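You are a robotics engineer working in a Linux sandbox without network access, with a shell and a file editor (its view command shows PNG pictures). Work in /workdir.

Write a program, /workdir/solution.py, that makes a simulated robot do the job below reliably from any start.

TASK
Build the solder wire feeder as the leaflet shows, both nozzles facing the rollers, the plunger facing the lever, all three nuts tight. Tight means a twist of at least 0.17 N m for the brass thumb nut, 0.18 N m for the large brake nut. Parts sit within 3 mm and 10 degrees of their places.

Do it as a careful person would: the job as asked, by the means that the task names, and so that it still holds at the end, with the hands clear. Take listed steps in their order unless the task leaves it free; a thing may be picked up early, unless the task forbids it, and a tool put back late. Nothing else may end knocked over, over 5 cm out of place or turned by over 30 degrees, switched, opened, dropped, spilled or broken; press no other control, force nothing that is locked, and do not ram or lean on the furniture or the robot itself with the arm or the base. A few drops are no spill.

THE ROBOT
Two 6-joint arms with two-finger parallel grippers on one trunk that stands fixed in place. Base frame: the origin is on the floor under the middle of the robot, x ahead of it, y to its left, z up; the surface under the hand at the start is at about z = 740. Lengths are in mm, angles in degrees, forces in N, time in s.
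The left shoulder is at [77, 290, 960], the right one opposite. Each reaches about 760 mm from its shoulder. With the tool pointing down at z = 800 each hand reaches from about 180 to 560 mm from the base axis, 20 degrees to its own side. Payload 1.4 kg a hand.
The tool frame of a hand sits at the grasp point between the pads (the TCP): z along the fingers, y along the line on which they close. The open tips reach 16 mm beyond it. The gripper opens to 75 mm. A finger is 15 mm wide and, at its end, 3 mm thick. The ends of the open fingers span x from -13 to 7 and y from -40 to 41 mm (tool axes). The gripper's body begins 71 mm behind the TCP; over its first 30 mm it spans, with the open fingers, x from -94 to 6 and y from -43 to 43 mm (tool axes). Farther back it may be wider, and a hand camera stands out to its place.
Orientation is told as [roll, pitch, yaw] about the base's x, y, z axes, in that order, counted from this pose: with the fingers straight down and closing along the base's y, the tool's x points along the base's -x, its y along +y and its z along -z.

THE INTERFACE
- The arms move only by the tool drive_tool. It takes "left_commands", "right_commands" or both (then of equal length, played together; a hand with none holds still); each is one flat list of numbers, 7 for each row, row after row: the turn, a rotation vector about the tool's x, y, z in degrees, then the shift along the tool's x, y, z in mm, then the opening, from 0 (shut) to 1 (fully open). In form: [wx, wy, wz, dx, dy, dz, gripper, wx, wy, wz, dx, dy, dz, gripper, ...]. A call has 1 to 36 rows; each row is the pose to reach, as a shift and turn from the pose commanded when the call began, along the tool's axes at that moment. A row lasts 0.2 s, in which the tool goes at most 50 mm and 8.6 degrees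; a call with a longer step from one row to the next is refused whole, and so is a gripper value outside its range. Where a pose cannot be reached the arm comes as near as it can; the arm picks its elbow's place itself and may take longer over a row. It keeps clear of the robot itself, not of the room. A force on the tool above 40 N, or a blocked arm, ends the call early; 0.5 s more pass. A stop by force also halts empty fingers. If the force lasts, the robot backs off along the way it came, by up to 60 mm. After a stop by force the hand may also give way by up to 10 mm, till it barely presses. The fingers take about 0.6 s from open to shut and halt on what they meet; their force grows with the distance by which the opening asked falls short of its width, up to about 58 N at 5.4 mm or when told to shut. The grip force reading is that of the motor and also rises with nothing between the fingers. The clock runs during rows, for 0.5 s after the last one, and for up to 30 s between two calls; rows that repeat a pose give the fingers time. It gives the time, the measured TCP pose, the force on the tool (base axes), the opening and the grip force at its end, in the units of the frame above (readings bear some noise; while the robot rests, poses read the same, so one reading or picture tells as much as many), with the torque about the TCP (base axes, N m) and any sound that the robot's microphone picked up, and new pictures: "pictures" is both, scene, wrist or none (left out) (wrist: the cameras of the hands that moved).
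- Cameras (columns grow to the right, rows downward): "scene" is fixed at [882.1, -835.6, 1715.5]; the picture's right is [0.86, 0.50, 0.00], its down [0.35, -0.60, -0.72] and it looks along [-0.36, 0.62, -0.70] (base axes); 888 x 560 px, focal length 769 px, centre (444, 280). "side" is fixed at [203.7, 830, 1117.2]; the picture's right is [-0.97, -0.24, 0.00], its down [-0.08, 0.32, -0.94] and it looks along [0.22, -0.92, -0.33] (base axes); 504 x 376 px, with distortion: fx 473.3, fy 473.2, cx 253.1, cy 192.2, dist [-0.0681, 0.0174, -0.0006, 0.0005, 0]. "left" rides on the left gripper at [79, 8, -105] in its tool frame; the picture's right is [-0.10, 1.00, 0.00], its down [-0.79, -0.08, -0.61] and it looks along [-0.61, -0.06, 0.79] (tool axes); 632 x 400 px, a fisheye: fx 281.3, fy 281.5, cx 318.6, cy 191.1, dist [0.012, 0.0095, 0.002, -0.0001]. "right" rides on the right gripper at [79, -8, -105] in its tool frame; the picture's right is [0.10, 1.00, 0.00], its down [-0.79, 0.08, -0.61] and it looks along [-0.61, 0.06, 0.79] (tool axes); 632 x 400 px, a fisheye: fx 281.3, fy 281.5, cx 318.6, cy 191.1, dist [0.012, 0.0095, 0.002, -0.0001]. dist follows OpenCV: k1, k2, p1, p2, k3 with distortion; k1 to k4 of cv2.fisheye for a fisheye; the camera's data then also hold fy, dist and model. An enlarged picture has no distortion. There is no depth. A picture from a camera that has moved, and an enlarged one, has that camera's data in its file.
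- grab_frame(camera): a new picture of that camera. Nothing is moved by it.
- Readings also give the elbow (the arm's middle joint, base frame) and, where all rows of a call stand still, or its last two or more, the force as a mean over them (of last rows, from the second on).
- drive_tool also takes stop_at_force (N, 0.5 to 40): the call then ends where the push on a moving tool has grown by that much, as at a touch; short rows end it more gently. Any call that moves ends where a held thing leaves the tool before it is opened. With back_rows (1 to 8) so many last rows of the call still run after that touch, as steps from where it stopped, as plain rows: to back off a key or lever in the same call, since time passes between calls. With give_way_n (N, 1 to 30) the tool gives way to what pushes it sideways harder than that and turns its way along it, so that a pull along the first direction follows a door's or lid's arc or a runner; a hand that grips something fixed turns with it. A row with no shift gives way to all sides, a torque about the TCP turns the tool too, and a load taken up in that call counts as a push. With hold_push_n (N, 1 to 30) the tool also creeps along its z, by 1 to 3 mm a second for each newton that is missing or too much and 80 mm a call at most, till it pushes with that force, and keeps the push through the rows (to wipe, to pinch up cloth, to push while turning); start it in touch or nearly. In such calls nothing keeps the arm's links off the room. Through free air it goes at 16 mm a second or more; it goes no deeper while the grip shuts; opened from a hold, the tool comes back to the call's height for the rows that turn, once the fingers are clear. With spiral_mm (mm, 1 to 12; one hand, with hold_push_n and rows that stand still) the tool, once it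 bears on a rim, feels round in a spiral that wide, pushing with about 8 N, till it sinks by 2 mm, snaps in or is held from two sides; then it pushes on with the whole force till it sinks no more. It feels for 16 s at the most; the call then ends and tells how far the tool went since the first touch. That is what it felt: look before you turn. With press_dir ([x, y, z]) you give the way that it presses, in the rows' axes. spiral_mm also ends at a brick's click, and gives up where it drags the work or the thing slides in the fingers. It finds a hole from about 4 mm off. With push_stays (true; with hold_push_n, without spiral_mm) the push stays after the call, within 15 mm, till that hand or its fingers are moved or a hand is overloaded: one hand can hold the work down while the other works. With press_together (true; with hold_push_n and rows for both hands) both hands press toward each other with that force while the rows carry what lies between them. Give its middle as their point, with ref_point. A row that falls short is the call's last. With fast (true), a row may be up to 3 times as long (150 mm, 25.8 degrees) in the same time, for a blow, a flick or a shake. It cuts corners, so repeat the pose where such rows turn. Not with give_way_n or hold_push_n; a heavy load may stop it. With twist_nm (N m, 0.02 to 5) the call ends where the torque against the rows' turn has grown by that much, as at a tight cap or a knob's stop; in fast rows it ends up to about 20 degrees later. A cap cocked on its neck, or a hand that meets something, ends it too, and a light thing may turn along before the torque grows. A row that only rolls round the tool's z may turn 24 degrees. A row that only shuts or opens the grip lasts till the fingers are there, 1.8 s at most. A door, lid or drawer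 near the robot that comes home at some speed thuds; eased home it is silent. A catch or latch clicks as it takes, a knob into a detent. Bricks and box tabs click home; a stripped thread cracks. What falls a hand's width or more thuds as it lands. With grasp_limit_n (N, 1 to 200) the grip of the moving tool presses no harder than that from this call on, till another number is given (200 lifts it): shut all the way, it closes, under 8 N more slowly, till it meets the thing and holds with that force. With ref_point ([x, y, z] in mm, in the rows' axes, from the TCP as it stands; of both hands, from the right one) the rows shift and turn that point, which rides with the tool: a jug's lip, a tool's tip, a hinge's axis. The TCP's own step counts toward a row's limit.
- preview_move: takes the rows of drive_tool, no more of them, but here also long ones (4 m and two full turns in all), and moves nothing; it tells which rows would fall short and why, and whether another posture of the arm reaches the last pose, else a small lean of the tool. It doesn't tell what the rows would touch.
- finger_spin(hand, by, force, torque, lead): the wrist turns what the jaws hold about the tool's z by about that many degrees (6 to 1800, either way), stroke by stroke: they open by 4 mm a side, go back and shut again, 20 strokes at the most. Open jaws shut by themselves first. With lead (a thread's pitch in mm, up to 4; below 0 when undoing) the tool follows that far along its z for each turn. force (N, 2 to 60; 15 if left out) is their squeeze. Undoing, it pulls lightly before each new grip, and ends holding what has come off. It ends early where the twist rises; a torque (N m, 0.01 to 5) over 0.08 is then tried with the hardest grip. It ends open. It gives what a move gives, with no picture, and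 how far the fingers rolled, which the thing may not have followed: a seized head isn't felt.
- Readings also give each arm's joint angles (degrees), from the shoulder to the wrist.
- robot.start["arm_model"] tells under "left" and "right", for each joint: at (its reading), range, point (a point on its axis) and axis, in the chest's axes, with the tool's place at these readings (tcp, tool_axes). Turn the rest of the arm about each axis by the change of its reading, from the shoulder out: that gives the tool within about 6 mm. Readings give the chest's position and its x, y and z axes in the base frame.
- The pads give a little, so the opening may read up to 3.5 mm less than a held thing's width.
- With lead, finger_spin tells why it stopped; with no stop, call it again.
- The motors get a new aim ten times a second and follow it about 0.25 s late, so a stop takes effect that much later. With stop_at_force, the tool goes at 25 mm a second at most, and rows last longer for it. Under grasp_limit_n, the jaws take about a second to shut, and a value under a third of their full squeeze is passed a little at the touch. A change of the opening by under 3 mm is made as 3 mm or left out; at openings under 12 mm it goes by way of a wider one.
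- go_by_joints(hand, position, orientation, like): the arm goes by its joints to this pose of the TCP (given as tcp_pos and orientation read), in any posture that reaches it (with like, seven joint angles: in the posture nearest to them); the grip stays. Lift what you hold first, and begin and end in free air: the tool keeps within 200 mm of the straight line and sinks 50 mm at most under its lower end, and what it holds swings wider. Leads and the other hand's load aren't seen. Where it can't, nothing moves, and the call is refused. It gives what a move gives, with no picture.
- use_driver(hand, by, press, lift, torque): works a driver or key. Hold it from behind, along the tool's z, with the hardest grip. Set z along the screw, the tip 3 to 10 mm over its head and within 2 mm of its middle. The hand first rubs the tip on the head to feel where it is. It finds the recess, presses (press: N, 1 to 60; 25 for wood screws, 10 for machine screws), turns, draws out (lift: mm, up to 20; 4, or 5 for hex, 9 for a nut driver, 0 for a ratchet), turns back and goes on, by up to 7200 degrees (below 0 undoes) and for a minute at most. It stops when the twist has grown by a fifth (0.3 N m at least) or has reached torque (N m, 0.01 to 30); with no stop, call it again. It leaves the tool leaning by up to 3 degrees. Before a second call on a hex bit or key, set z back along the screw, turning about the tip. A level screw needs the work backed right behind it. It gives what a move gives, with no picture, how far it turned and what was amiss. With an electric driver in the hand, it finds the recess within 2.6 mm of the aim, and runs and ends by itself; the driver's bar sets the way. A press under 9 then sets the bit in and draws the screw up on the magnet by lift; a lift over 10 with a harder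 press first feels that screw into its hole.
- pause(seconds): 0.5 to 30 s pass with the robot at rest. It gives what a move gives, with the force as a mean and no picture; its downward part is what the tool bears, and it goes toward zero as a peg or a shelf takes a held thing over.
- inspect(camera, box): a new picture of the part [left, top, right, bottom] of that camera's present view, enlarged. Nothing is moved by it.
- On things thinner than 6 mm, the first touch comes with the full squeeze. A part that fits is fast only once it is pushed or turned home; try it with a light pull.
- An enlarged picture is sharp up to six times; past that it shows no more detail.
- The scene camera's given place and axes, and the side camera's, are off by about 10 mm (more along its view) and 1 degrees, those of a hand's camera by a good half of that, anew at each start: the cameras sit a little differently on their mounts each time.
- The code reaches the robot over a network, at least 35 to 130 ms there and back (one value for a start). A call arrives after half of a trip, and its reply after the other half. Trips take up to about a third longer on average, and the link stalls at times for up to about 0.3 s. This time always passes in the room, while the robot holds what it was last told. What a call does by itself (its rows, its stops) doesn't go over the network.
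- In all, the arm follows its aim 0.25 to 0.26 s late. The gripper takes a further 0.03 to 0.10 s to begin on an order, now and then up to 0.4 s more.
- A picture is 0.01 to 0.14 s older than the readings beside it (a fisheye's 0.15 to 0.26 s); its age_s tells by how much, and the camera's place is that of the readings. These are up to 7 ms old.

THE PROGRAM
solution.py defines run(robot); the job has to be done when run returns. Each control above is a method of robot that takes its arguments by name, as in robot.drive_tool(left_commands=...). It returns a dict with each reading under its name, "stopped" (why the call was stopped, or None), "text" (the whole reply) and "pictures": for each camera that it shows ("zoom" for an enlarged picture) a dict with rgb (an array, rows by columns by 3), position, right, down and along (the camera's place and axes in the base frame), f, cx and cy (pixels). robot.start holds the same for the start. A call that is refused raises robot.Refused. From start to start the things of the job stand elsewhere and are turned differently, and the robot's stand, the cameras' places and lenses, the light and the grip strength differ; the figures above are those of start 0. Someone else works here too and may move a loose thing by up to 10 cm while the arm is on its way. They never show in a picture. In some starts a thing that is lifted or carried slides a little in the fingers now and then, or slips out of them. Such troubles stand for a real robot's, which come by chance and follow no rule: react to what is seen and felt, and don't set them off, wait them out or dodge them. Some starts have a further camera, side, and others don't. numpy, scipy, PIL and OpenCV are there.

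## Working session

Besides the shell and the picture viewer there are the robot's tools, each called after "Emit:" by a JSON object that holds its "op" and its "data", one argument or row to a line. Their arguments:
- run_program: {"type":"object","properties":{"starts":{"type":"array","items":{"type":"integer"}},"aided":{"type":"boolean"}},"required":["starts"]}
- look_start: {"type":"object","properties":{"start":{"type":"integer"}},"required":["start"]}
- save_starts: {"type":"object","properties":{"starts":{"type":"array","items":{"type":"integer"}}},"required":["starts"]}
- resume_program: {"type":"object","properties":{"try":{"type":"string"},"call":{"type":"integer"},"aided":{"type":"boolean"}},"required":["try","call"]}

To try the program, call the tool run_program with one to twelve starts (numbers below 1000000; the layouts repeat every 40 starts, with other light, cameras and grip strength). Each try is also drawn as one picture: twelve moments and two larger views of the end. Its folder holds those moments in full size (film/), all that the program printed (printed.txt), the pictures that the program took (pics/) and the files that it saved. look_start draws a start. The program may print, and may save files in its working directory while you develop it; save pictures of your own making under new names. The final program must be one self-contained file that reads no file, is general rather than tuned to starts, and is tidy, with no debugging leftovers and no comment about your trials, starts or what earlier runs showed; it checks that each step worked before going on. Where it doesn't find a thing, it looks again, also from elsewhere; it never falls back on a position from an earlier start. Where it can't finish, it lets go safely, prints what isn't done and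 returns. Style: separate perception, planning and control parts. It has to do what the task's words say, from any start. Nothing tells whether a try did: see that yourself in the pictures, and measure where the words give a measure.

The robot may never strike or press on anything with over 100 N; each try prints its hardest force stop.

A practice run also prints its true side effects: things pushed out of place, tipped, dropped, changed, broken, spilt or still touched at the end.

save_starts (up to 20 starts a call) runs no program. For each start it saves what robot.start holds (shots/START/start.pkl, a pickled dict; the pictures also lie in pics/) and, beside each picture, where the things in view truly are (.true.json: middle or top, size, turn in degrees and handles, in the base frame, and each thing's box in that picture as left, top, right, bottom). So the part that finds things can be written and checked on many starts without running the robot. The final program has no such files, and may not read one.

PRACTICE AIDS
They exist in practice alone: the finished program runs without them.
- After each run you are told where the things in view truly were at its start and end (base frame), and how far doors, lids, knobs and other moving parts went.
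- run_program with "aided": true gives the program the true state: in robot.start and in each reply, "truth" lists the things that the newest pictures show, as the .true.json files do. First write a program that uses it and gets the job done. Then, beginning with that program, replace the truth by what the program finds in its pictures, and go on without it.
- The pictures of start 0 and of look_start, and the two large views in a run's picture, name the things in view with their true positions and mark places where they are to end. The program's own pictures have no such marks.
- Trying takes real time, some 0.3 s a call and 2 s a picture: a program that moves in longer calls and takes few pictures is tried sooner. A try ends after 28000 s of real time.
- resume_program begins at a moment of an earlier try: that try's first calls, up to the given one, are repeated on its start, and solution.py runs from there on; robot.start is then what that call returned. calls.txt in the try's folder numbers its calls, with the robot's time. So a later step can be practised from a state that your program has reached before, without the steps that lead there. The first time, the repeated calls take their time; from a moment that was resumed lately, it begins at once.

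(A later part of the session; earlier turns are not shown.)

```bash
cd /workdir; cat src/f_planning.py
```

```text
# =============================================================================
# Planning: views, grips, and the way of a part to its seat
# =============================================================================

CRUISE = DECK + 85          # height of the fingertips, or of what they hold, on the way
FALLEN = 30                 # tilt beyond which a part has to be stood up again
TILTS = (-10, 0, 10, 20, 30, 38, 46)
FINGERTIP = np.array([2.0, 0.0, 16.0])
SIGHT_LINE = np.linspace((90, 0, -85), (26, 0, -10), 16)


def view_pose(arm, point, distance, turn=0.0):
    """A tool pose from which the camera sees a point clear of the fingers, as steeply as a bent arm allows."""
    target = apply(arm.mount, distance * np.array([0, -0.32, 0.947]))
    for share, tilt in itertools.product((1, 0.75, 0.5, 0), (0, 8, 16, 24, 32, 40)):
        tool = shift(*point) @ pointing(bearing(arm.side, point) + share * turn, tilt) @ shift(*-target)
        tool[0, 3], tool[2, 3] = max(tool[0, 3], 230), max(tool[2, 3], CRUISE + 20)
        if arm.room_at(tool) > 3 and arm.joints_for(tool)[2] > STRETCHED - 10 and tool[0, 3] < 500:
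            break
    return tool


def park_pose(arm):
    return shift(*shoulder(arm.side)) @ rot_z(50 * arm.side) @ shift(260, 0, 20) @ DOWN


@cache
def hand_points(opening):
    """Points on the fingers' ends, and on the rest of the hand."""
    levels, backs, thicknesses = np.array(FINGER_SECTIONS)[::-1].T

    def finger(heights, step):
        return [(x, side * (opening / 2 + share * np.interp(z, levels, thicknesses)), z)
                for z in heights for back in [np.interp(z, levels, backs)]
                for x in np.linspace(back, 6.7, int((6.7 - back) / step) + 2) for share in (0.3, 1) for side in (1, -1)]

    palm = itertools.product(range(-94, 7, 12), range(-48, 49, 12), [-66])
    camera = itertools.product((68, 80, 92, 104), range(-24, 25, 12), (-132, -96))
    return np.array(finger(np.arange(16, -12, -3.0), 4)), np.array([*finger(range(-14, -60, -8), 10), *palm, *camera])


class Terrain:
    """A map of heights. Beyond the known things, where the leaflet stands, it rises steeply."""

    CORNER = np.array([0, -800])

    def __init__(self, world, without=None):
        patches = [(BEAM.points[:, 2].max() + 6, BEAM.points)]
        if world.cover_rests is not None:
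            patches += [(COVER_RESTS + bar.points[:, 2].max(), apply(world.cover_rests, bar.points))
                        for bar in RESTS.solids]
        for thing in world.standing():
            solids = [apply(world.pose(thing), solid.points) for solid in thing.shape.solids]
            patches += [(TABLE if thing is without else points[:, 2].max(), points) for points in solids]
        beyond = np.ones((1600, 1000), np.uint8)
        self._fill(beyond, np.vstack([block((0, 400), (-800, 800), (0, 1))] + [points for _, points in patches]), 0)
        heights = TABLE + 2 * np.maximum(cv2.distanceTransform(beyond, cv2.DIST_L2, 5) - 22, 0)
        floors = [apply(world.pose(tray), block((-113, 113), (-88, 88), (0, 1))) for tray in world.trays if tray.known]
        for top, points in sorted(patches, key=lambda patch: patch[0]):
            while floors and top > TABLE + TRAY.top + 1.5:
                self._fill(heights, floors.pop(), TRAY_FLOOR)
            self._fill(heights, points, top)
        self.tight, self.roomy = (cv2.dilate(heights, cv2.getStructuringElement(cv2.MORPH_ELLIPSE, (size, size)))
                                  for size in (3, 13))

    def _cells(self, points):
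        return np.clip(np.rint(points[..., :2] - self.CORNER), 0, (999, 1599)).astype(np.int32)

    def _fill(self, layer, points, value):
        cv2.fillConvexPoly(layer, cv2.convexHull(self._cells(points)), float(value))

    def headroom(self, layer, points):
        cells = self._cells(points)
        return (points[..., 2] - layer[cells[..., 1], cells[..., 0]]).min(-1)

    def raised(self, shape, pose):
        """A pose, lifted out of the floor where it was seen too low."""
        cells = self._cells(apply(pose, shape.points))
        return shift(z=max(self.tight[cells[:, 1], cells[:, 0]].min() - shape.lowest(pose), 0)) @ pose

    def hand_cost(self, tools, opening):
        """Nothing for a hand well clear of all, a little for a tight spot, infinite for a collision."""
        ends, rest = hand_points(opening)
        costs = [np.zeros(0)]
        for first in range(0, len(tools), 1000):
            low, high, sight = (apply(tools[first:first + 1000], points) for points in (ends, rest, SIGHT_LINE))
            free = (self.headroom(self.tight, low) > 0.4) & (self.headroom(self.roomy, high) > 4)
            tight = np.clip(0.1 * (1 - self.headroom(self.roomy, low)), 0, 0.5)
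            blind = np.clip(-0.04 * self.headroom(self.tight, sight), 0, 0.8)
            blind += np.clip(-0.1 * self.headroom(self.roomy, sight[:, :8]), 0, 2.5)
            costs.append(np.where(free, tight + blind, np.inf))
        return np.concatenate(costs)


@dataclass(eq=False)
class Grip:
    """A way to hold a part."""
    tool: np.ndarray            # in the part's frame
    width: float
    cost: float
    release: np.ndarray = None  # for turning a part over: the tool as it lets go, in the frame of the part at rest

    @property
    def lean(self):
        """The part's pose as it is let go, from its pose at rest."""
        return np.eye(4) if self.release is None else self.release @ inv(self.tool)


def grips(width, tip, yaws=(0,), x=0.0, roll=0.0, cost=0.0):
    """Grips of one width, the fingertips at a height on the part, with every tilt of the hand."""
    return [Grip(rot_z(yaw) @ shift(x, 0, tip + 4.6 * abs(np.sin(np.radians(tilt)))) @ rot_x(roll) @ pointing(0, tilt)
                 @ shift(*-FINGERTIP), width, cost + ((tilt - 8) / 36) ** 2) for yaw in yaws for tilt in TILTS]


def turning_grips(width, height, axes=np.eye(4)):
    """Grips from all round a line through a part: the y of axes, at a height.

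    Near the table the hand tilts by less than a quarter turn, so a part is let go with a lean and settles by itself.
    """
    def tool(side, angle):
        return shift(z=height) @ axes @ pointing(side, angle) @ shift(*-FINGERTIP) @ shift(z=1.2)

    return [Grip(tool(side, face + tilt), width, 1 + abs(lean) / 12, tool(side, face + tilt + lean))
            for side in (0, 180) for face in range(0, 360, 90)
            for tilt, lean in ((0, 0), (22, 0), (-33, -12), (45, 12))]


# Height of the fingertips' middle on the cover, roll about its length, cost.
COVER_GRIPS = [(-4, 0, 0), (0.8, 0, 0.5)] + [
    (tip, side * roll, cost) for side in (1, -1)
    for tip, roll, cost in ((-4.6, 6, 0.3), (-4.6, 11, 0.9), (-1.2, 6, 1.5), (-3.7, 11, 1.7), (-6.3, 16, 2))]
GRIPS = {
    DRIVE: grips(28, 2.5, range(0, 90, 15)),
    LEVER: grips(13.6, 2) + grips(6, 10.5, range(0, 180, 15), cost=0.5),
    SPRING: grips(14, 10.5, (0, 180)) + grips(22, 10.5, (90, 270), cost=0.1),
    PINCH: grips(27, 2.5),
    GUIDE: grips(12, 10.5, (0, 180)) + grips(12, 13, (0, 180), cost=0.1) + grips(12, 15, (0, 180), cost=0.2),
    SLEEVE: grips(15, 11),
    COVER: [grip for x in (0, -20, -68) for tip, roll, cost in COVER_GRIPS
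            for grip in grips(56, tip, x=x, roll=roll, cost=cost - x / 120)],
    BRASS_NUT: grips(25, 5),
    DISC: grips(40, 2),
    SPOOL: grips(52, 18),
    COLLAR: grips(22, 2),
    BRAKE_NUT: grips(34, 5),
}
TURNING_GRIPS = {
    DRIVE: turning_grips(28, 7) + turning_grips(28, 7, rot_z(45)) + turning_grips(14, 7, rot_x(90)),
    LEVER: turning_grips(6, 15, rot_z(90)),
    SPRING: turning_grips(14, 14) + turning_grips(22, 10, rot_z(90)) + turning_grips(20, 10, rot_x(90)),
    GUIDE: turning_grips(12, 11) + turning_grips(22, 11, rot_x(90)),
    COVER: [],
    **{kind: turning_grips(GRIPS[kind][0].width, height) + turning_grips(kind.top, kind.top / 2, rot_x(90))[::16]
       for kind, height in ((PINCH, 7), (SLEEVE, 13.5), (BRASS_NUT, 9.5), (DISC, 5.5), (SPOOL, 27), (COLLAR, 5.5),
                            (BRAKE_NUT, 9.5))},
}


def posture_cost(arm, terrain, tools, opening):
    """How awkward each tool pose is, with the way straight up from it; infinite where it cannot be had."""
    costs, steep = np.full(len(tools), np.inf), tools[:, 2, 2] < -0.55
    tools, lifted = tools[steep], tools[steep]
    lifted[:, 2, 3] = np.maximum(tools[:, 2, 3] + 30, (tools[:, 2, 3] > DECK + 10) * (DECK + 88))
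    room = np.minimum(arm.room_at(tools), arm.room_at(lifted))
    elbow, roll = arm.joints_for(tools)[:, [2, 5]].T
    cost = (0.8 * np.clip(1 - room / 14, 0, 1) ** 2 + 1.2 * np.clip((STRETCHED - elbow) / 22, 0, 1) ** 2
            + 0.2 * (roll / 100) ** 2)
    cost[room < 2] = np.inf
    cost[room >= 2] += terrain.hand_cost(tools[room >= 2], opening)
    costs[steep] = cost
    return costs


def likenesses(kind):
    """The turns that leave a part the same."""
    return rot_z(np.arange(0, 360, kind.symmetry or 10))


def alike(pose, model, kind):
    """A part's pose, turned to that one of its like poses which is nearest to the model."""
    turn = yaw_of(inv(pose) @ model)
    return pose @ rot_z(turn - wrap(turn, kind.symmetry) if kind.symmetry else turn)


def resting_places(world, terrain, kind, fallen):
    """Poses on the bare table and in the trays where a part can be set down to be taken anew."""
    room = cv2.distanceTransform(world.bare.astype(np.uint8), cv2.DIST_L2, 3) * 5
    spots = [spot for spot in world.ground[::8, ::8][room[::8, ::8] > 35] if 220 < spot[0] < 520 and abs(spot[1]) < 260]
    for tray in world.trays:
        if tray.known:
            spots += [(*apply(world.pose(tray), (x, y, 0))[:2], TRAY_FLOOR) for x in (-60, 0, 60) for y in (-45, 0, 45)]
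    yaws = np.arange(0, 360 if fallen else kind.symmetry or 1, 15 if kind is COVER else 30)
    places = np.array([shift(*spot) @ rot_z(yaw) for spot in spots for yaw in yaws]).reshape(-1, 4, 4)
    size = np.maximum(kind.shape.points[:, :2].max(0), fallen * 18) + 8
    floor = np.array(list(itertools.product(*[np.linspace(-s, s, int(s / 4) + 2) for s in size], [1.0])))
    places = places[terrain.headroom(terrain.roomy, apply(places, floor)) > 0]
    return (places[:, None] @ kind.lies).reshape(-1, 4, 4) if fallen else places


def may_topple(kind, places):
    """For each pose at rest: whether it is that of a block propped on its nozzle or plunger."""
    upright = np.abs(places[:, 2, 2])
    return (kind in (SPRING, GUIDE)) & (upright > 0.05) & (upright < 0.95)


@dataclass(eq=False)
class Leg:
    """One carry of a part. Of the part's like poses, start and end are those that suit the grip."""
    arm: "Arm"
    grip: Grip
    start: np.ndarray
    end: np.ndarray
    opening: float              # of the jaws on their way down to the part
    final: bool
    cost: float


def widest_opening(terrain, tool, width):
    """How wide the jaws can open round a part and still be clear of its neighbours."""
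    return width + next((room for room in (20, 16) if terrain.hand_cost(tool[None], width + 1.4 * room)[0] < 9), 13)


def plan_leg(world, terrain, thing, step, pose):
    """The first carry on the cheapest way of a part from a pose to its seat, by way of resting places if need be."""
    kind, turns, fallen, leg = thing.kind, likenesses(thing.kind), tilt_of(pose) > FALLEN, None
    options = list(itertools.product(world.arms, GRIPS[kind] + (TURNING_GRIPS[kind] if fallen else [])))

    def costs_at(places, arm, grip, tool):
        cost = posture_cost(arm, terrain, (places[:, None] @ (turns @ tool)).reshape(-1, 4, 4), grip.width + 7)
        return cost.reshape(len(places), -1) + 1 + grip.cost / 2 + 0.3 * thing.carries[arm, grip]

    places = np.array([terrain.raised(kind.shape, pose), world.pose(world.housing) @ step.seat])
    for staged in (False, True):
        if staged:
            places = np.vstack([places, resting_places(world, terrain, kind, fallen)])
        take = np.array([costs_at(places, arm, grip, grip.tool).min(1) for arm, grip in options])
        leave = take.copy()
        for row, (arm, grip) in zip(leave, options):
            if grip.release is not None:
                row[:], row[1] = costs_at(places, arm, grip, grip.release).min(1), np.inf
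        leave += 8 * may_topple(kind, places)
        to_go = np.where(np.arange(len(places)) == 1, 0, np.inf)
        for _ in range(5):
            to_go[2:] = (take + (leave + to_go).min(1)[:, None]).min(0)[2:]
        total = take[:, :1] + leave + to_go
        option, place = np.unravel_index(total.argmin(), total.shape)
        if np.isfinite(total.min()):
            arm, grip = options[option]
            start, end = (places[k] @ turns[costs_at(places[[k]], arm, grip, tool).argmin()]
                          for k, tool in ((0, grip.tool), (place, grip.lean @ grip.tool)))
            opening = widest_opening(terrain, start @ grip.tool, grip.width)
            leg = Leg(arm, grip, start, end, opening, place == 1, total.min())
        if total.min() < 4 or np.isinf(take[:, :2]).all(0).any():
            break
    return leg


def plan_put_back(world, leg, thing):
    """Where to set down a part that sits badly in the fingers: if it can be, where it came from."""
    terrain = Terrain(world, thing)
    places = np.vstack([leg.start[None], resting_places(world, terrain, thing.kind, tilt_of(leg.start) > FALLEN)])
    poses = (places[:, None] @ likenesses(thing.kind)).reshape(-1, 4, 4)
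    cost = posture_cost(leg.arm, terrain, poses @ inv(leg.arm.grasp), leg.grip.width + 7)
    return poses[(cost + norm((poses - leg.start)[:, :3, 3], axis=1) / 300).argmin()]


@dataclass(eq=False)
class Pull:
    """A stroke of the shut fingers, from the tool pose start to end, that leaves a part at outcome."""
    arm: "Arm"
    start: np.ndarray
    end: np.ndarray
    outcome: np.ndarray
    cost: float


def hook_poses(arm, edge, way):
    """Tool poses at which the shut fingers, going one way, just touch the cover's top edge."""
    tools = np.array([pointing(bearing(arm.side, edge), lean) @ rot_z(spin)
                      for lean in (20, 28, 35, 41, 46, 50, 54) for spin in (-105, -80, -45, 0, 45, 80, 105)])
    for tool, points in zip(tools, apply(tools, hand_points(0)[0])):
        level = points[:, 2].min() + min(edge[2] - TABLE - 1, 10)
        points = points[points[:, 2] <= level]
        tool[:3, 3] = edge - (*points[(points @ way).argmax(), :2], level)
    return tools


def plan_pull(world, terrain, thing, step):
    """How to swing one end of a cover that is out of reach toward the robot, about the rest under its other end."""
    pose, crowded, pulls = alike(world.pose(thing), rot_z(-90), COVER), Terrain(world), []
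    on_rests = COVER.shape.lowest(pose) > TABLE + 6
    for end, angle in itertools.product((1, -1), range(5, 31, 5)):
        pivot = apply(pose, (-42 * end, 0, 0))
        outcome = shift(*pivot) @ rot_z(-angle * end) @ shift(*-pivot) @ pose
        if terrain.headroom(terrain.tight, apply(outcome, COVER.shape.samples[:, :3]) * (1, 1, 0)) < -COVER_RESTS - 3:
            continue
        leg = plan_leg(world, terrain, thing, step, outcome)
        risk = 0.8 + angle / 40 + on_rests * max(abs((inv(world.cover_rests) @ outcome)[1, 3]) - 15, 0)
        before, after = (apply(p, (64 * end, 28, COVER.top)) for p in (pose, outcome))
        for arm in world.arms if leg else ():
            tools = hook_poses(arm, before, after - before)
            starts = shift(*8 * levelled(pose)[:3, 1]) @ tools
            ends = shift(*after - before) @ shift(z=3 * on_rests) @ tools
            cost = posture_cost(arm, crowded, starts, 0) + posture_cost(arm, terrain, ends, 0) + thing.pulls[arm]
            for share in (0.25, 0.5, 0.75):
                cost[np.isinf(terrain.hand_cost(starts + share * (ends - starts), 0))] = np.inf
            best = cost.argmin()
            if np.isfinite(cost[best]):
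                pulls.append(Pull(arm, starts[best], ends[best], outcome, leg.cost + risk + cost[best] / 3))
    return min(pulls, key=lambda pull: pull.cost, default=None)


@dataclass(eq=False)
class Stroke:
    """How a hand turns a nut: from the nut's pose start, clockwise by span."""
    arm: "Arm"
    grip: Grip
    start: np.ndarray
    span: float
    worth: float


def free_turn(arm, terrain, pose, tool, opening, least_elbow=0):
    """For each 5 degrees of a clockwise turn from a pose: how much farther the hand can go on from there."""
    poses = pose @ rot_z(-np.arange(0, 360, 5))
    free = np.isfinite(posture_cost(arm, terrain, poses @ tool, opening))
    free &= (arm.room_at(poses @ tool) > 5) & (arm.joints_for(poses @ tool)[:, 2] > least_elbow)
    return poses, 5 * np.array([max(np.roll(free, -k).argmin() - 1, 0) for k in range(len(free))])


def plan_stroke(world, thing, step):
    """A long stroke with an upright hand, if it can be without stretching the arm."""
    terrain, seat, strokes = Terrain(world, thing), world.pose(world.housing) @ step.seat, []
    for arm, grip in itertools.product(world.arms, GRIPS[thing.kind]):
        for least_elbow, worth in ((STRETCHED, 1), (STRETCHED - 4, 0.7), (STRETCHED - 10, 0.3), (0, 0.15)):
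            poses, spans = free_turn(arm, terrain, seat, grip.tool, grip.width + 12, least_elbow)
            worth *= spans.max() / (1 + grip.cost + thing.strokes[arm, grip])
            worth -= norm((arm.tool - seat)[:3, 3]) / 30
            if spans.max() >= 20:
                strokes.append(Stroke(arm, grip, poses[spans.argmax()], spans.max(), worth))
    return max(strokes, key=lambda stroke: stroke.worth, default=None)


def swing(side, start, goal):
    """Tool poses, one a row, along an arc about the shoulder; the arm gathers speed and eases out."""
    def coordinates(tool):
        x, y, z = apply(tool, np.negative(HAND)) - shoulder(side)
        heading = np.degrees(np.arctan2(y, x))
        turn = Rotation.from_matrix((rot_z(-heading) @ tool @ DOWN)[:3, :3])
        return np.r_[heading, np.hypot(x, y), z, turn.as_euler("xyz", degrees=True)]

    def pose(heading, out, z, roll, pitch, yaw):
        return (shift(*shoulder(side)) @ rot_z(heading) @ shift(out, 0, z)
                @ rot_z(yaw) @ rot_y(pitch) @ rot_x(roll) @ DOWN @ shift(*HAND))

    first, last = coordinates(start), coordinates(goal)
    rough = np.array([pose(*row) for row in np.linspace(first, last, 11)])
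    steps = to_twist(inv(rough[:-1]) @ rough[1:])
    count = int(10 * max(norm(steps[:, :3], axis=1).max() / 35, norm(steps[:, 3:], axis=1).max() / 6.3)) + 1
    rows = np.arange(1, count + 4)
    speeds = np.minimum(1, np.minimum(rows / 2, rows[::-1] / 5))
    return [pose(*first + share * (last - first)) for share in np.cumsum(speeds) / speeds.sum()]
```

```bash
cd /workdir; cat src/h_skills.py
```

```text
# =============================================================================
# Control: the job
# =============================================================================

# How far a part may sit from where it is thought to in the fingers: along and about the tool's axes.
FRESH_GRASP = (1.2, 0.5, 1.2, 1, 1.5, 2)
SAME_GRASP = (0.4, 0.3, 0.4, 0.1, 0.15, 0.1)
LIGHT_GRIP, FULL_GRIP = 25, 200     # limits of the squeeze, N
SNUG, TIGHT = 0.15, 0.45            # twist readings, N m: the twist asked, with room for the joints' friction


class Fitter:
    """Does the job with one arm at a time, the other parked."""

    def __init__(self, robot):
        self.arms = [Arm(robot, "left"), Arm(robot, "right")]
        self.world = World(self.arms)
        self.parked = set()
        self.leg = None             # the latest carry
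        self.interrupted = False    # the latest action broke off, so a hand may be down among the things or shut

    def use(self, arm):
        """Clear the way for one arm."""
        for other in set(self.arms) - self.parked - {arm}:
            other.travel(park_pose(other), rest=0)
        self.parked = set(self.arms) - {arm}

    # ----- finding things

    def view(self, arm, point, distance, turn=0.0):
        self.use(arm)
        arm.travel(view_pose(arm, np.array([*point[:2], COVER_RESTS]), distance, turn), jaws=arm.FULL_OPENING)

    def look_around(self, arm, wanted):
        picture = arm.look(np.array([(-0.55, -0.3, 1), (0.55, -0.3, 1)]))
        self.world.discover(arm, picture, [thing for thing in wanted if not thing.known])
        self.world.map_ground(arm, picture)

    def search(self, thing, *likely):
        """Look for a thing from one place after another: at the likely points, then ever farther from the first."""
        grid = itertools.product((330, 480, 620), (-400, -200, 0, 200, 400))
        points = [*likely, *sorted(grid, key=lambda point: norm(np.subtract(point, likely[0])))]
        for point, turn in itertools.product(points, (0, 45)):
            if thing.known:
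                return
            arm = self.arms[0 if point[1] >= 0 else 1]
            self.view(arm, point, 340, turn * arm.side)
            self.look_around(arm, self.world.things if self.world.housing.known else [thing])
            if thing.known and thing.may_have_fallen:
                self.view(arm, self.world.pose(thing)[:2, 3], 260, 20 * arm.side)
                if self.world.sight(arm, thing) is None:
                    thing.lose()
        if not thing.known:
            raise Failure(f"the {thing.kind.name} is nowhere to be seen")

    def calibrate(self, arm, knows_mount):
        """Look at the housing from side after side, till it is seen just where the arm's readings put it."""
        world = self.world
        for views, turn in enumerate((-65, 65, -35, 35, 0, -55, 55, 0)):
            self.view(arm, world.pose(world.housing)[:2, 3], 270, turn * arm.side)
            knows_mount = knows_mount or world.sight_fingers(arm)
            expected = inv(arm.camera) @ world.pose(world.housing)
            seen = world.sight_housing(arm)
            error = np.inf if seen is None else norm(to_twist(inv(arm.camera @ expected) @ seen) * (1, 1, 1, 3, 3, 3))
            note("calibrate", arm.name, error, arm.joints.round(), arm.errors[:6])
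            if views and error < 5.5:
                return

    def survey(self):
        """Find the housing, calibrate each arm on it, then find the trays and all parts."""
        world = self.world
        for arm, tray in zip(self.arms, world.trays):
            middle = world.pose(world.housing)[:2, 3] if world.housing.known else (400, 0)
            self.view(arm, middle, 380)
            knows_mount = world.sight_fingers(arm)
            if world.housing.known:
                world.sight_housing(arm)
            else:
                self.look_around(arm, [world.housing])
            self.search(world.housing, middle)
            self.calibrate(arm, knows_mount)
            self.view(arm, (350, 130 * arm.side), 380)
            self.look_around(arm, [])
            self.view(arm, (490, 320 * arm.side), 400)
            self.look_around(arm, [tray])
            if tray.known:
                self.view(arm, world.pose(tray)[:2, 3], 340)
            self.look_around(arm, [tray] + [part for part in world.parts if part.kind is not COVER])
        trays = [world.pose(tray)[:2, 3] for tray in world.trays if tray.known]
        for part in sorted(world.parts, key=lambda part: part.kind is not COVER):
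            self.search(part, *(trays if trays and part.kind is not COVER else [(600, 0)]))
        return True

    # ----- carrying

    def find_again(self, arm, thing, expected):
        """A part's pose as the arm sees it now, if it still lies where the plan has it."""
        seen = self.world.sight(arm, thing)
        if seen is None:
            thing.lose()
            raise Setback(f"the {thing.kind.name} is not where it was")
        seen = alike(seen, expected, thing.kind)
        if norm(to_twist(inv(expected) @ seen)) > 14 or tilt_of(seen @ inv(expected)) > 5:
            raise Setback(f"the {thing.kind.name} does not lie as expected")
        return seen

    def reach_down(self, arm, goal, depth):
        """Line the fingers up just over a part, then lower them by depth along its sides."""
        arm.glide(shift(z=depth + 5) @ goal, pace=5)
        arm.settle(shift(z=depth + 5) @ goal, 2.5)
        if arm.glide(goal, pace=4, touch=14) and (arm.tool - goal)[2, 3] > 3:
            raise Setback("the fingers met something on their way down")

    def pull(self, pull, thing):
        """Hook the cover by its far edge and draw it nearer. An arm's first close view may call for a new plan."""
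        arm, expected = pull.arm, self.world.pose(thing)
        thing.pulls[arm] += 1
        self.use(arm)
        arm.travel(shift(z=30) @ pull.start, jaws=0)
        offset = shift(*(self.find_again(arm, thing, expected) - expected)[:3, 3])
        note("close view", offset[:3, 3], self.world.pose(thing)[:3, 3], yaw_of(self.world.pose(thing)), arm.joints.round())
        if thing.pulls[arm] == 1 and norm((self.world.pose(thing) - expected)[:3, 3]) > 4:
            return
        thing.moved = True
        self.reach_down(arm, offset @ pull.start, 10)
        note("hook", to_twist(inv(arm.tool) @ offset @ pull.start))
        arm.glide(offset @ pull.end, pace=2, free=False)
        note("hook end", (arm.tool - offset @ pull.end)[:3, 3])
        self.world.put(thing, pull.outcome, 4, 1, 6)
        arm.glide(shift(*0.2 * (pull.start - pull.end)[:3, 3]) @ shift(z=6) @ arm.tool, shift(z=30) @ arm.tool, pace=4)
        if self.world.sight(arm, thing) is None:
            thing.lose()
        note("pulled", to_twist(inv(pull.outcome) @ alike(self.world.pose(thing), pull.outcome, COVER)))

    def pick(self, leg, thing):
        """Take a part up, and see how it sits in the fingers."""
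        arm, kind = leg.arm, thing.kind
        self.use(arm)
        depth = apply(leg.start, kind.shape.points)[:, 2].max() - arm.underside(leg.start @ leg.grip.tool, leg.opening)
        arm.travel(shift(z=depth + 18) @ leg.start @ leg.grip.tool, jaws=leg.opening)
        seen = self.find_again(arm, thing, leg.start)
        self.reach_down(arm, seen @ leg.grip.tool, depth)
        note("reached", to_twist(inv(arm.tool) @ seen @ leg.grip.tool))
        seen = self.find_again(arm, thing, seen)
        note("seen", to_twist(inv(arm.tool) @ seen @ leg.grip.tool))
        arm.settle(seen @ leg.grip.tool, 1.6, 5)
        grasp, thing.moved = inv(arm.tool) @ seen, True
        arm.set_jaws(0, 3, grasp_limit_n=FULL_GRIP)
        note("closed", to_twist(grasp @ leg.grip.tool), arm.opening, arm.force)
        if not arm.is_shut_on(leg.grip.width):
            raise Setback(f"the fingers did not close on the {kind.name}")
        arm.held, arm.grasp = thing, shift(y=-(grasp @ leg.grip.tool)[1, 3]) @ grasp
        arm.glide(shift(z=28) @ arm.tool)
        if arm.opening < 2 or not self.world.sight_held(arm, FRESH_GRASP):
            raise Setback(f"the {kind.name} did not come up in the fingers")
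        note("grasp", to_twist(leg.grip.tool @ arm.grasp))

    def let_go(self, arm, room=8):
        arm.set_jaws(arm.opening + room, 2)
        arm.held = None
        arm.glide(shift(z=30) @ arm.tool, pace=6)

    def set_down(self, arm, pose, lean=np.eye(4)):
        """Put the held part down so that it comes to rest at a pose; with a lean, it settles the last of the way."""
        shape = arm.held.shape
        release = shift(z=shape.lowest(pose) - shape.lowest(pose @ lean)) @ pose @ lean
        arm.travel(shift(z=20) @ release @ inv(arm.grasp))
        if arm.opening < 2:
            raise Setback(f"the {arm.held.kind.name} has slipped")
        self.world.sight_held(arm, SAME_GRASP)
        arm.glide(shift(z=-2.5) @ release @ inv(arm.grasp), pace=3, free=False)
        note("set down", to_twist(inv(release) @ arm.tool @ arm.grasp), arm.force)
        if arm.force[2] > 12:
            arm.glide(arm.tool, free=False)     # stop pressing before the jaws open
        self.world.put(arm.held, pose, 2, 1, 2)
        self.let_go(arm, 12)

    # ----- fitting

    def sight_housing(self, arm):
        housing = self.world.sight_housing(arm)
        if housing is None:
            self.world.housing.lose()
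            raise Setback("the housing is not where it was")
        return housing

    def sight_seat(self, leg, step):
        """The seat of the held part as the arm sees it now."""
        arm, world = leg.arm, self.world
        housing = self.sight_housing(arm)
        if not world.sight_held(arm, SAME_GRASP):
            raise Setback(f"the {step.kind.name} is not in the fingers as it was")
        slide = to_twist(arm.grasp @ leg.grip.tool)
        if norm(slide[:3]) > 7 or norm(slide[3:]) > 15:
            raise Setback(f"the {step.kind.name} has slid in the fingers")
        seat = alike(housing @ step.seat, leg.end, step.kind)
        note("seat", to_twist(inv(seat) @ arm.tool @ arm.grasp), "slide", slide)
        return seat

    def misplacement(self, leg, step):
        """How far the held part is seen to be beside its seat, and above it."""
        seat = self.sight_seat(leg, step)
        pose = inv(seat) @ leg.arm.tool @ leg.arm.grasp
        return norm(pose[:2, 3]), apply(pose, step.kind.holes)[:, 2].max()

    def thread_on(self, leg, step, seat):
        """Lower the held part onto the tips of its pins. Tells whether they went in."""
        arm, tips = leg.arm, shift(z=step.entry) @ seat @ inv(leg.arm.grasp)
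        arm.settle(shift(z=3) @ tips, 1.5, 2)
        if norm((arm.tool - tips)[:2, 3]) > 4:
            return False
        arm.glide(shift(z=-4.5 if step.pitch else -6) @ tips, pace=2.5, free=False)
        note("plunge", to_twist(inv(seat @ shift(z=step.entry)) @ arm.tool @ arm.grasp), arm.force)
        if (tips - arm.tool)[2, 3] < (1 if step.pitch else 2.5):
            return False
        beside, above = self.misplacement(leg, step)
        note("CONTACT", step.kind.name, beside, above - step.entry)
        return step.entry - above > (max(0.6, beside - 0.3) if step.pitch else 3)

    def push_home(self, leg, step, seat):
        """Slide the held part down its pins. Tells whether it got to its seat."""
        arm = leg.arm
        for _ in range(3):
            arm.glide(shift(z=-2) @ seat @ inv(arm.grasp), pace=3, free=False, touch=10)
            note("down", to_twist(inv(seat) @ arm.tool @ arm.grasp), arm.force)
            if (arm.tool @ arm.grasp - seat)[2, 3] < 1.5:
                break
        beside, above = self.misplacement(leg, step)
        note("BOTTOM", step.kind.name, beside, above)
        return beside < 3 and above < 2

    def start_thread(self, leg, step, seat):
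        """Turn a nut that sits on the tip of its stud till the thread holds it. Tells whether it does."""
        arm, pose = leg.arm, shift(z=step.entry - 4) @ seat
        terrain = Terrain(self.world, arm.held)
        span = np.clip(free_turn(arm, terrain, pose, inv(arm.grasp), leg.grip.width + 8)[1][0], 20, 120)
        arm.held.seat = step.seat
        self.turn(arm, pose, inv(arm.grasp), 0, span, 8, free=False)
        beside, above = self.misplacement(leg, step)
        note("STARTED", step.kind.name, span, beside, above - step.entry)
        if step.entry - above > beside - 1.3:
            return True
        self.turn(arm, pose, inv(arm.grasp), span, -10, 8, free=False)
        arm.held.seat = None
        return False

    def insert(self, leg, thing, step):
        """Put the held part in its place, trying anew where it lands on top of its pins."""
        arm, finish = leg.arm, self.start_thread if step.pitch else self.push_home
        arm.travel(shift(z=step.entry + 19) @ leg.end @ inv(arm.grasp))
        seat = self.sight_seat(leg, step)
        for attempt in range(20):
            arm.glide(shift(z=step.entry + 3) @ seat @ inv(arm.grasp), pace=4)
            aside = apply(rot_z(137 * attempt), (np.clip(0.25 * (attempt - 3), 0, 1.6), 0, 0))
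            seat = shift(*aside) @ self.sight_seat(leg, step)
            if self.thread_on(leg, step, seat) and finish(leg, step, seat):
                note("INSERTED", step.kind.name, attempt + 1)
                thing.seat = step.seat
                self.let_go(arm)
                arm.set_jaws(60)
                return self.check_seated(arm, thing, step)
        raise Setback(f"the {step.kind.name} does not go onto its place")

    def check_seated(self, arm, thing, step):
        """See that a part is on its seat, or how high a nut is on its thread. In doubt, more views decide."""
        right, wrong = [], []
        for turn in (None, 0, -60, 60):
            if turn is not None:
                self.view(arm, self.world.pose(thing)[:2, 3], 270, turn)
            seen = self.world.sight_seated(arm, thing, step.seat, step.entry + 1)
            if seen is None:
                continue
            error = to_twist(inv(step.seat) @ alike(seen, step.seat, step.kind))
            note("seated", error, "eye", apply(inv(self.world.pose(thing)), arm.camera[:3, 3]))
            sits = norm(error[:2]) < 3 and error[2] < (step.entry if step.pitch else 2) and norm(error[3:]) < 7
            (right if sits else wrong).append(seen)
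            if len(right) > len(wrong):
                thing.seat = shift(z=error[2] if error[2] > 2 else 0) @ step.seat
                return
            if len(wrong) == 2:
                break
        if len(wrong) > len(right):
            self.world.put(thing, self.world.pose(self.world.housing) @ wrong[-1], 1, 1, 2)
        elif not right:
            self.sight_housing(arm)
            self.world.put(thing, self.world.pose(thing), 1, 1, 1)
            thing.lose()
        raise Setback(f"the {step.kind.name} is not seen to sit right")

    # ----- nuts

    def turn(self, arm, pose, tool, start, end, pace, **options):
        """Take the hand round a nut's axis, clockwise from one angle to another; more slowly the more it is tilted."""
        pace = min(pace, 170 / max(180 - tilt_of(tool), 1))
        angles = np.linspace(start, end, int(abs(end - start) / pace) + 2)[1:]
        return arm.follow(arm.joints_for(pose @ rot_z(-angles) @ tool), fast=pace > 8, **options)

    def tighten(self, arm, pose, tool, span):
        """Turn on with a hard grip, little by little. Tells whether the twist got high enough."""
        arm.set_jaws(0, grasp_limit_n=FULL_GRIP)
        angle = 0
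        while angle < min(span, 90):
            step = np.clip((TIGHT - arm.torque[2]) / 0.04, 3, 9)
            self.turn(arm, pose, tool, angle, angle + step, 5, free=False)
            angle += step
            note("tighten", angle, arm.torque, arm.force, arm.opening)
            if arm.torque[2] > TIGHT:
                return True
        return False

    def screw_down(self, stroke, thing, step):
        """Spin a started nut down with a light grip, stroke by stroke, and tighten it when it is snug."""
        arm, tool, wide = stroke.arm, stroke.grip.tool, stroke.grip.width + 12
        note("stroke", arm.name, stroke.span, 180 - tilt_of(tool))
        self.use(arm)
        arm.travel(shift(z=step.entry + 28) @ stroke.start @ tool, jaws=wide)
        seat = alike(self.sight_housing(arm) @ step.seat, stroke.start, step.kind)
        height, snug, tight = (thing.seat - step.seat)[2, 3], False, False
        self.reach_down(arm, shift(z=height) @ seat @ tool, 12)
        while height > -3:
            pose = shift(z=max(height, 0)) @ seat
            arm.settle(pose @ tool, 2.2, 2)
            if snug or height < -1:
                snug, tight = False, self.tighten(arm, pose, tool, stroke.span)
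            else:
                arm.set_jaws(0, grasp_limit_n=LIGHT_GRIP)
                snug = self.turn(arm, pose, tool, 0, stroke.span, 21, free=False, rest=0, twist_nm=SNUG)
            turned = wrap(-yaw_of(inv(pose) @ arm.tool @ inv(tool)) - 120) + 120
            note("turned", turned, height, bool(snug), arm.torque, arm.opening, (arm.tool - pose @ rot_z(-turned) @ tool)[:3, 3])
            if not arm.is_shut_on(stroke.grip.width):
                raise Setback(f"the fingers have lost the {step.kind.name}")
            if tight:
                self.let_go(arm, 12)
                return self.check_seated(arm, thing, step)
            height -= step.pitch * max(turned, 30) / 360
            thing.seat = shift(z=max(height, 0)) @ step.seat
            arm.set_jaws(wide)
            self.turn(arm, shift(z=max(height, 0)) @ seat, tool, turned, 0, 21)
        raise Setback(f"the {step.kind.name} does not get tight")

    # ----- the leaflet

    def carry(self, thing, step):
        """Bring a loose part to its seat, or one stage nearer to it. Two carries are safer than a pull and one."""
        world, terrain = self.world, Terrain(self.world, thing)
        leg = plan_leg(world, terrain, thing, step, world.pose(thing))
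        pull = plan_pull(world, terrain, thing, step) if thing.kind is COVER else None
        note("leg", leg, *((pull.arm.name, pull.cost) if pull else ()))
        if pull and not (leg and leg.cost < pull.cost + 1.5 * (not leg.final)):
            return self.pull(pull, thing)
        if leg is None:
            thing.lose()
            raise Setback(f"no hand can take the {thing.kind.name} where it lies")
        self.leg = leg
        thing.carries[leg.arm, leg.grip] += 1
        self.pick(leg, thing)
        if leg.final:
            self.insert(leg, thing, step)
        else:
            self.set_down(leg.arm, leg.end, leg.grip.lean)

    def fasten(self, thing, step):
        """Screw a started nut tight, with the hand that is best placed for it."""
        stroke = plan_stroke(self.world, thing, step)
        if stroke is None:
            raise Failure(f"no hand can turn the {step.kind.name}")
        thing.strokes[stroke.arm, stroke.grip] += 1
        self.screw_down(stroke, thing, step)

    def advance(self, thing, step):
        """Do what a part needs next. Tells whether it is fitted."""
        for wanted in (self.world.housing, thing):
            self.search(wanted, self.world.pose(wanted)[:2, 3])
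        if thing.seat is None:
            self.carry(thing, step)
        else:
            self.check_seated(self.leg.arm, thing, step)
        if thing.seat is not None and step.pitch:
            self.fasten(thing, step)
        return thing.seat is not None and np.allclose(thing.seat, step.seat)

    def recover(self):
        """Empty the hands and lift them after a setback. A part that is on its thread or caught stays where it is."""
        for arm in self.arms:
            thing = arm.held
            loose = thing and thing.seat is None
            if loose:
                arm.set_jaws(0, 6)      # jaws that have just lost a part take a moment to shut
            if loose and arm.opening > 2 and arm.stops < 2:
                self.set_down(arm, plan_put_back(self.world, self.leg, thing))
            elif arm not in self.parked:
                if loose:
                    self.world.put(thing, arm.tool @ arm.grasp, 1, 1, 1)
                self.let_go(arm)
            if loose:
                thing.lose()

    def persist(self, action, tries):
        """Repeat an action till it tells that it is done, recovering from each setback."""
        for _ in range(tries):
            try:
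                if self.interrupted:
                    self.recover()
                self.interrupted = True
                done, self.interrupted = action(), False
                if done:
                    return
            except Setback as setback:
                print(f"Setback: {setback}.")
        raise Failure("too many setbacks")

    def fit(self, step):
        thing = next(part for part in self.world.parts if part.kind is step.kind and not part.done)
        self.persist(lambda: self.advance(thing, step), 20)
        self.world.finish(thing)

    def withdraw(self):
        """Park both hands clear of the feeder."""
        self.use(None)
        return True


def run(robot):
    """Build the feeder; if that cannot be finished, let go and tell what is left."""
    fitter = Fitter(robot)
    try:
        try:
            fitter.persist(fitter.survey, 3)
            for step in LEAFLET:
                fitter.fit(step)
        finally:
            fitter.persist(fitter.withdraw, 4)
    except Failure as failure:
        print(f"Stopped: {failure}.")
    left = [part.kind.name for part in fitter.world.parts if not part.done]
    print(f"Not fitted: {', '.join(left)}." if left else "The feeder is built and its three nuts are tight.")
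```

View /workdir/runs/040_start815/film.png

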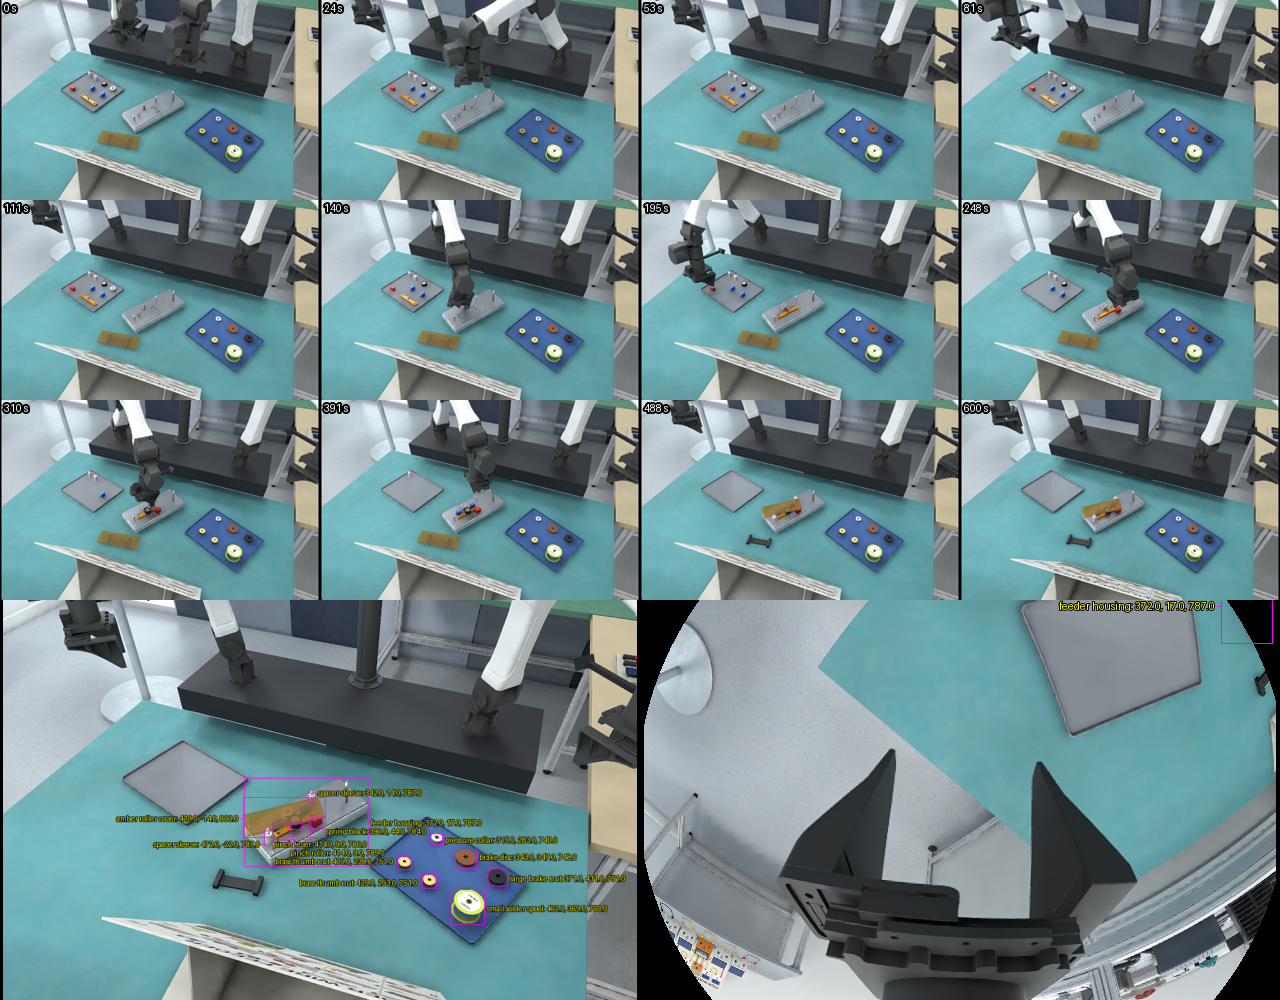

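```bash
cd /workdir; tail -75 runs/040_start815/calls.txt | cut -c1-170; ls runs/040_start815/pics | tail -30; cat dev/replay.py; cat dev/x5.py; cat dev/build.sh
```

```text
298 437.7 s inspect
299 438.0 s inspect
300 439.5 s drive_tool
301 441.6 s drive_tool
302 442.8 s drive_tool
303 442.9 s inspect
304 443.3 s inspect
305 454.0 s drive_tool
306 454.8 s drive_tool
307 461.8 s drive_tool
308 464.8 s drive_tool
309 464.9 s inspect
310 466.7 s drive_tool
311 468.3 s drive_tool
312 468.4 s inspect
313 470.0 s drive_tool
314 471.8 s drive_tool
315 471.9 s inspect
316 476.3 s drive_tool
317 478.1 s drive_tool
318 479.4 s drive_tool
319 481.6 s drive_tool
320 488.0 s drive_tool
321 494.4 s drive_tool
322 494.5 s inspect
323 495.4 s inspect
324 495.9 s inspect
325 496.5 s inspect
326 497.2 s inspect
327 498.1 s inspect
328 498.6 s inspect
329 503.5 s drive_tool
330 503.6 s inspect
331 504.5 s inspect
332 505.2 s inspect
333 505.9 s inspect
334 506.6 s inspect
335 507.0 s inspect
336 507.4 s inspect
337 514.0 s drive_tool
338 520.4 s drive_tool
339 520.4 s inspect
340 521.0 s inspect
341 521.6 s inspect
342 522.0 s inspect
343 522.5 s inspect
344 522.8 s inspect
345 527.5 s drive_tool
346 527.6 s inspect
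347 528.2 s inspect
348 528.8 s inspect
349 529.3 s inspect
350 543.0 s drive_tool
351 550.2 s drive_tool
352 553.8 s drive_tool
353 553.9 s inspect
354 555.5 s drive_tool
355 557.6 s drive_tool
356 563.8 s drive_tool
357 563.9 s inspect
358 564.7 s inspect
359 568.6 s drive_tool
360 568.7 s inspect
361 569.7 s inspect
362 570.5 s inspect
363 571.0 s inspect
364 571.5 s inspect
365 578.4 s drive_tool
366 585.2 s drive_tool
367 585.3 s inspect
368 585.7 s inspect
369 586.5 s inspect
370 591.6 s drive_tool
371 593.8 s drive_tool
372 600.2 s drive_tool
388_zoom.json
388_zoom.png
389_zoom.json
389_zoom.png
390_zoom.json
390_zoom.png
391_zoom.json
391_zoom.png
396_zoom.json
396_zoom.png
400_zoom.json
400_zoom.png
401_zoom.json
401_zoom.png
403_zoom.json
403_zoom.png
404_zoom.json
404_zoom.png
405_zoom.json
405_zoom.png
406_zoom.json
406_zoom.png
407_zoom.json
407_zoom.png
411_zoom.json
411_zoom.png
412_zoom.json
412_zoom.png
413_zoom.json
413_zoom.png
# offline replay of a run's pictures through the program: replay.py RUN_startX lastcall [slip-after-call ...]
from fv import *
d=sys.argv[1]; LAST=int(sys.argv[2]); SLIPS=set(map(int,sys.argv[3:]))
calls=sorted(shots(d)); pos=[0]
def cur(): return calls[pos[0]-1] if pos[0] else 0
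def note(*a):
    if a[0] in ('leg',) and a[1]: x=a[1]; print(f'[{cur()}] leg',x.arm.name,x.grip.width,x.final,x.start[2,:3],x.end[2,:3],x.end[:3,3])
    if a[0] in ('found',): print(f'[{cur()}]',*a)
import common; common.note=note
class Fake:
    class Refused(Exception): pass
    start=pickle.load(open(f'/workdir/shots/{d.split("start")[1]}/start.pkl','rb'))
    def inspect(s,camera,box):
        pos[0]+=1
        if cur()>LAST: raise SystemExit
        return dict(pictures=dict(zoom=picture(d,cur()).data))
    def drive_tool(s,**k):
        name='left' if 'left_commands' in k else 'right'; arm=f.arms[name=='right']; row=np.array(k[name+'_commands'][-7:])
        pose=arm.aim@from_twist(np.roll(row[:6],3)); stop=None
        q=inverse(arm.side,pose); q=q-np.clip(q-arm.joints,-FRICTION_LAG,FRICTION_LAG); pose=forward(arm.side,q)@inv(DOWN)
        op=row[6]*75 or f.leg.grip.width-1.3
        if cur() in SLIPS: SLIPS.remove(cur()); op,stop=0,'measured'
        return {'stopped':stop,name+'_orientation':Rotation.from_matrix(pose[:3,:3]).as_euler('xyz',degrees=True),name+'_tcp_pos':pose[:3,3],name+'_opening':op,name+'_contact_force':[0]*3,name+'_ft_torque':[0,0,1]}
f=Fitter(Fake())
def sync(arm):
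    tool=campose(json.load(open(shots(d)[calls[pos[0]]]+'.json')))@inv(arm.given_mount); q=inverse(arm.side,tool)
    if np.abs(q-arm.joints).max()>15: print('   DIVERGED',calls[pos[0]],arm.name,q-arm.joints); bad[0]+=1; assert bad[0]<4
    arm.joints=q; arm.aim=tool
def wrap_(cls,n):
    old=getattr(cls,n)
    def new(self,arm,*a): sync(arm); return old(self,arm,*a)
    setattr(cls,n,new)
for n in 'sight_fingers sight_housing sight sight_held'.split(): wrap_(World,n)
def group():
    k=pos[0]; out=[]
    while calls[k]==calls[k-1]+1: out.append(calls[k]); k+=1
    return out
around_=Fitter.look_around
def look_around(self,arm,wanted): sync(arm); around_(self,arm,wanted); pos[0]+=len(group())
Fitter.look_around=look_around
look_=Arm.look
def look(self,points,border=6):
    if sys._getframe(1).f_code.co_name!='_confirm': return look_(self,points,border)
    return min((picture(d,c) for c in group() or [cur()]),key=lambda p:norm(p.project(points.mean(0))-p.size/2))
Arm.look=look
bad=[0]
learn=World._learn
def _learn(self,predict,fit,noise):
    a=self.state[:24].copy(); inn=to_twist(inv(predict(self.state))@fit.pose); r=learn(self,predict,fit,noise); ch=self.state[:24]-a; k=12*(np.abs(ch).argmax()//12)
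    if np.abs(ch).max()>float(os.environ.get("CH",.25)) and k==int(os.environ.get("K",k)): print(f'[{cur()}]',sys._getframe(1).f_code.co_name,f's={fit.support:.2f}','inn',inn,'LR'[k//12],self.state[k:k+12],flush=True)
    return r
World._learn=_learn
f.persist(f.survey,3)
for step in LEAFLET: print('==',step.kind.name,cur()); f.fit(step)
def experiment(robot):
    f = _load(robot, '/workdir/runs/032_start275/ck429.pkl')
    old, state = f.misplacement, dict(n=0, s=0)
    def mis(leg, step):
        if leg.arm.held.seat is not None and state['n'] == 0:
            state['n'] = 1
            f.world.housing.lose()
            raise Setback('forced')
        return old(leg, step)
    f.misplacement = mis
    seated = f.world.sight_seated
    def sight_seated(*a):
        state['s'] += 1
        seen = seated(*a)
        return shift(z=3.2) @ seen if state['s'] in (1, 4) and seen is not None else seen
    f.world.sight_seated = sight_seated
    f.fit(LEAFLET[10])
    f.persist(f.withdraw, 4)
#!/bin/bash
# build.sh [final | experiment.py]
cd /workdir
python3 - "$@" <<'PY'
import sys,glob,re
s='\n\n'.join(open(f).read() for f in sorted(glob.glob('src/*.py')))
if sys.argv[1:]==['final']: s=re.sub(r'(?m)^ *note\(.*\n','',s)
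else: s+=open('dev/hook.py').read()+''.join('\n\n'+open(f).read() for f in sys.argv[1:])
open('solution.py','w').write(s); G={'__name__':'__main__'}; code=compile(s,'solution.py','exec'); exec(code,G); print('built',len(s.split('\n')),'lines')
import dis,builtins,ast,types
def walk(c):
    for i in dis.get_instructions(c):
        if i.opname=='LOAD_GLOBAL' and i.argval not in G and not hasattr(builtins,i.argval) and i.argval!='experiment': print('UNDEFINED',i.argval,c.co_name)
    for k in c.co_consts:
        if isinstance(k,types.CodeType): walk(k)
walk(code)
t=ast.parse(s); have={n.attr for n in ast.walk(t) if isinstance(n,ast.Attribute) and isinstance(n.ctx,ast.Store)}
for v in G.values():
    if isinstance(v,type): have|=set(dir(v))|set(getattr(v,'__annotations__',()))
for n in ast.walk(t):
    if isinstance(n,ast.Attribute) and ast.unparse(n.value).split('.')[-1] in ('self','arm','world','thing','part','leg','step','kind','fitter','stroke','grip','terrain') and n.attr not in have: print('NO ATTR',ast.unparse(n),n.lineno)
PY
```

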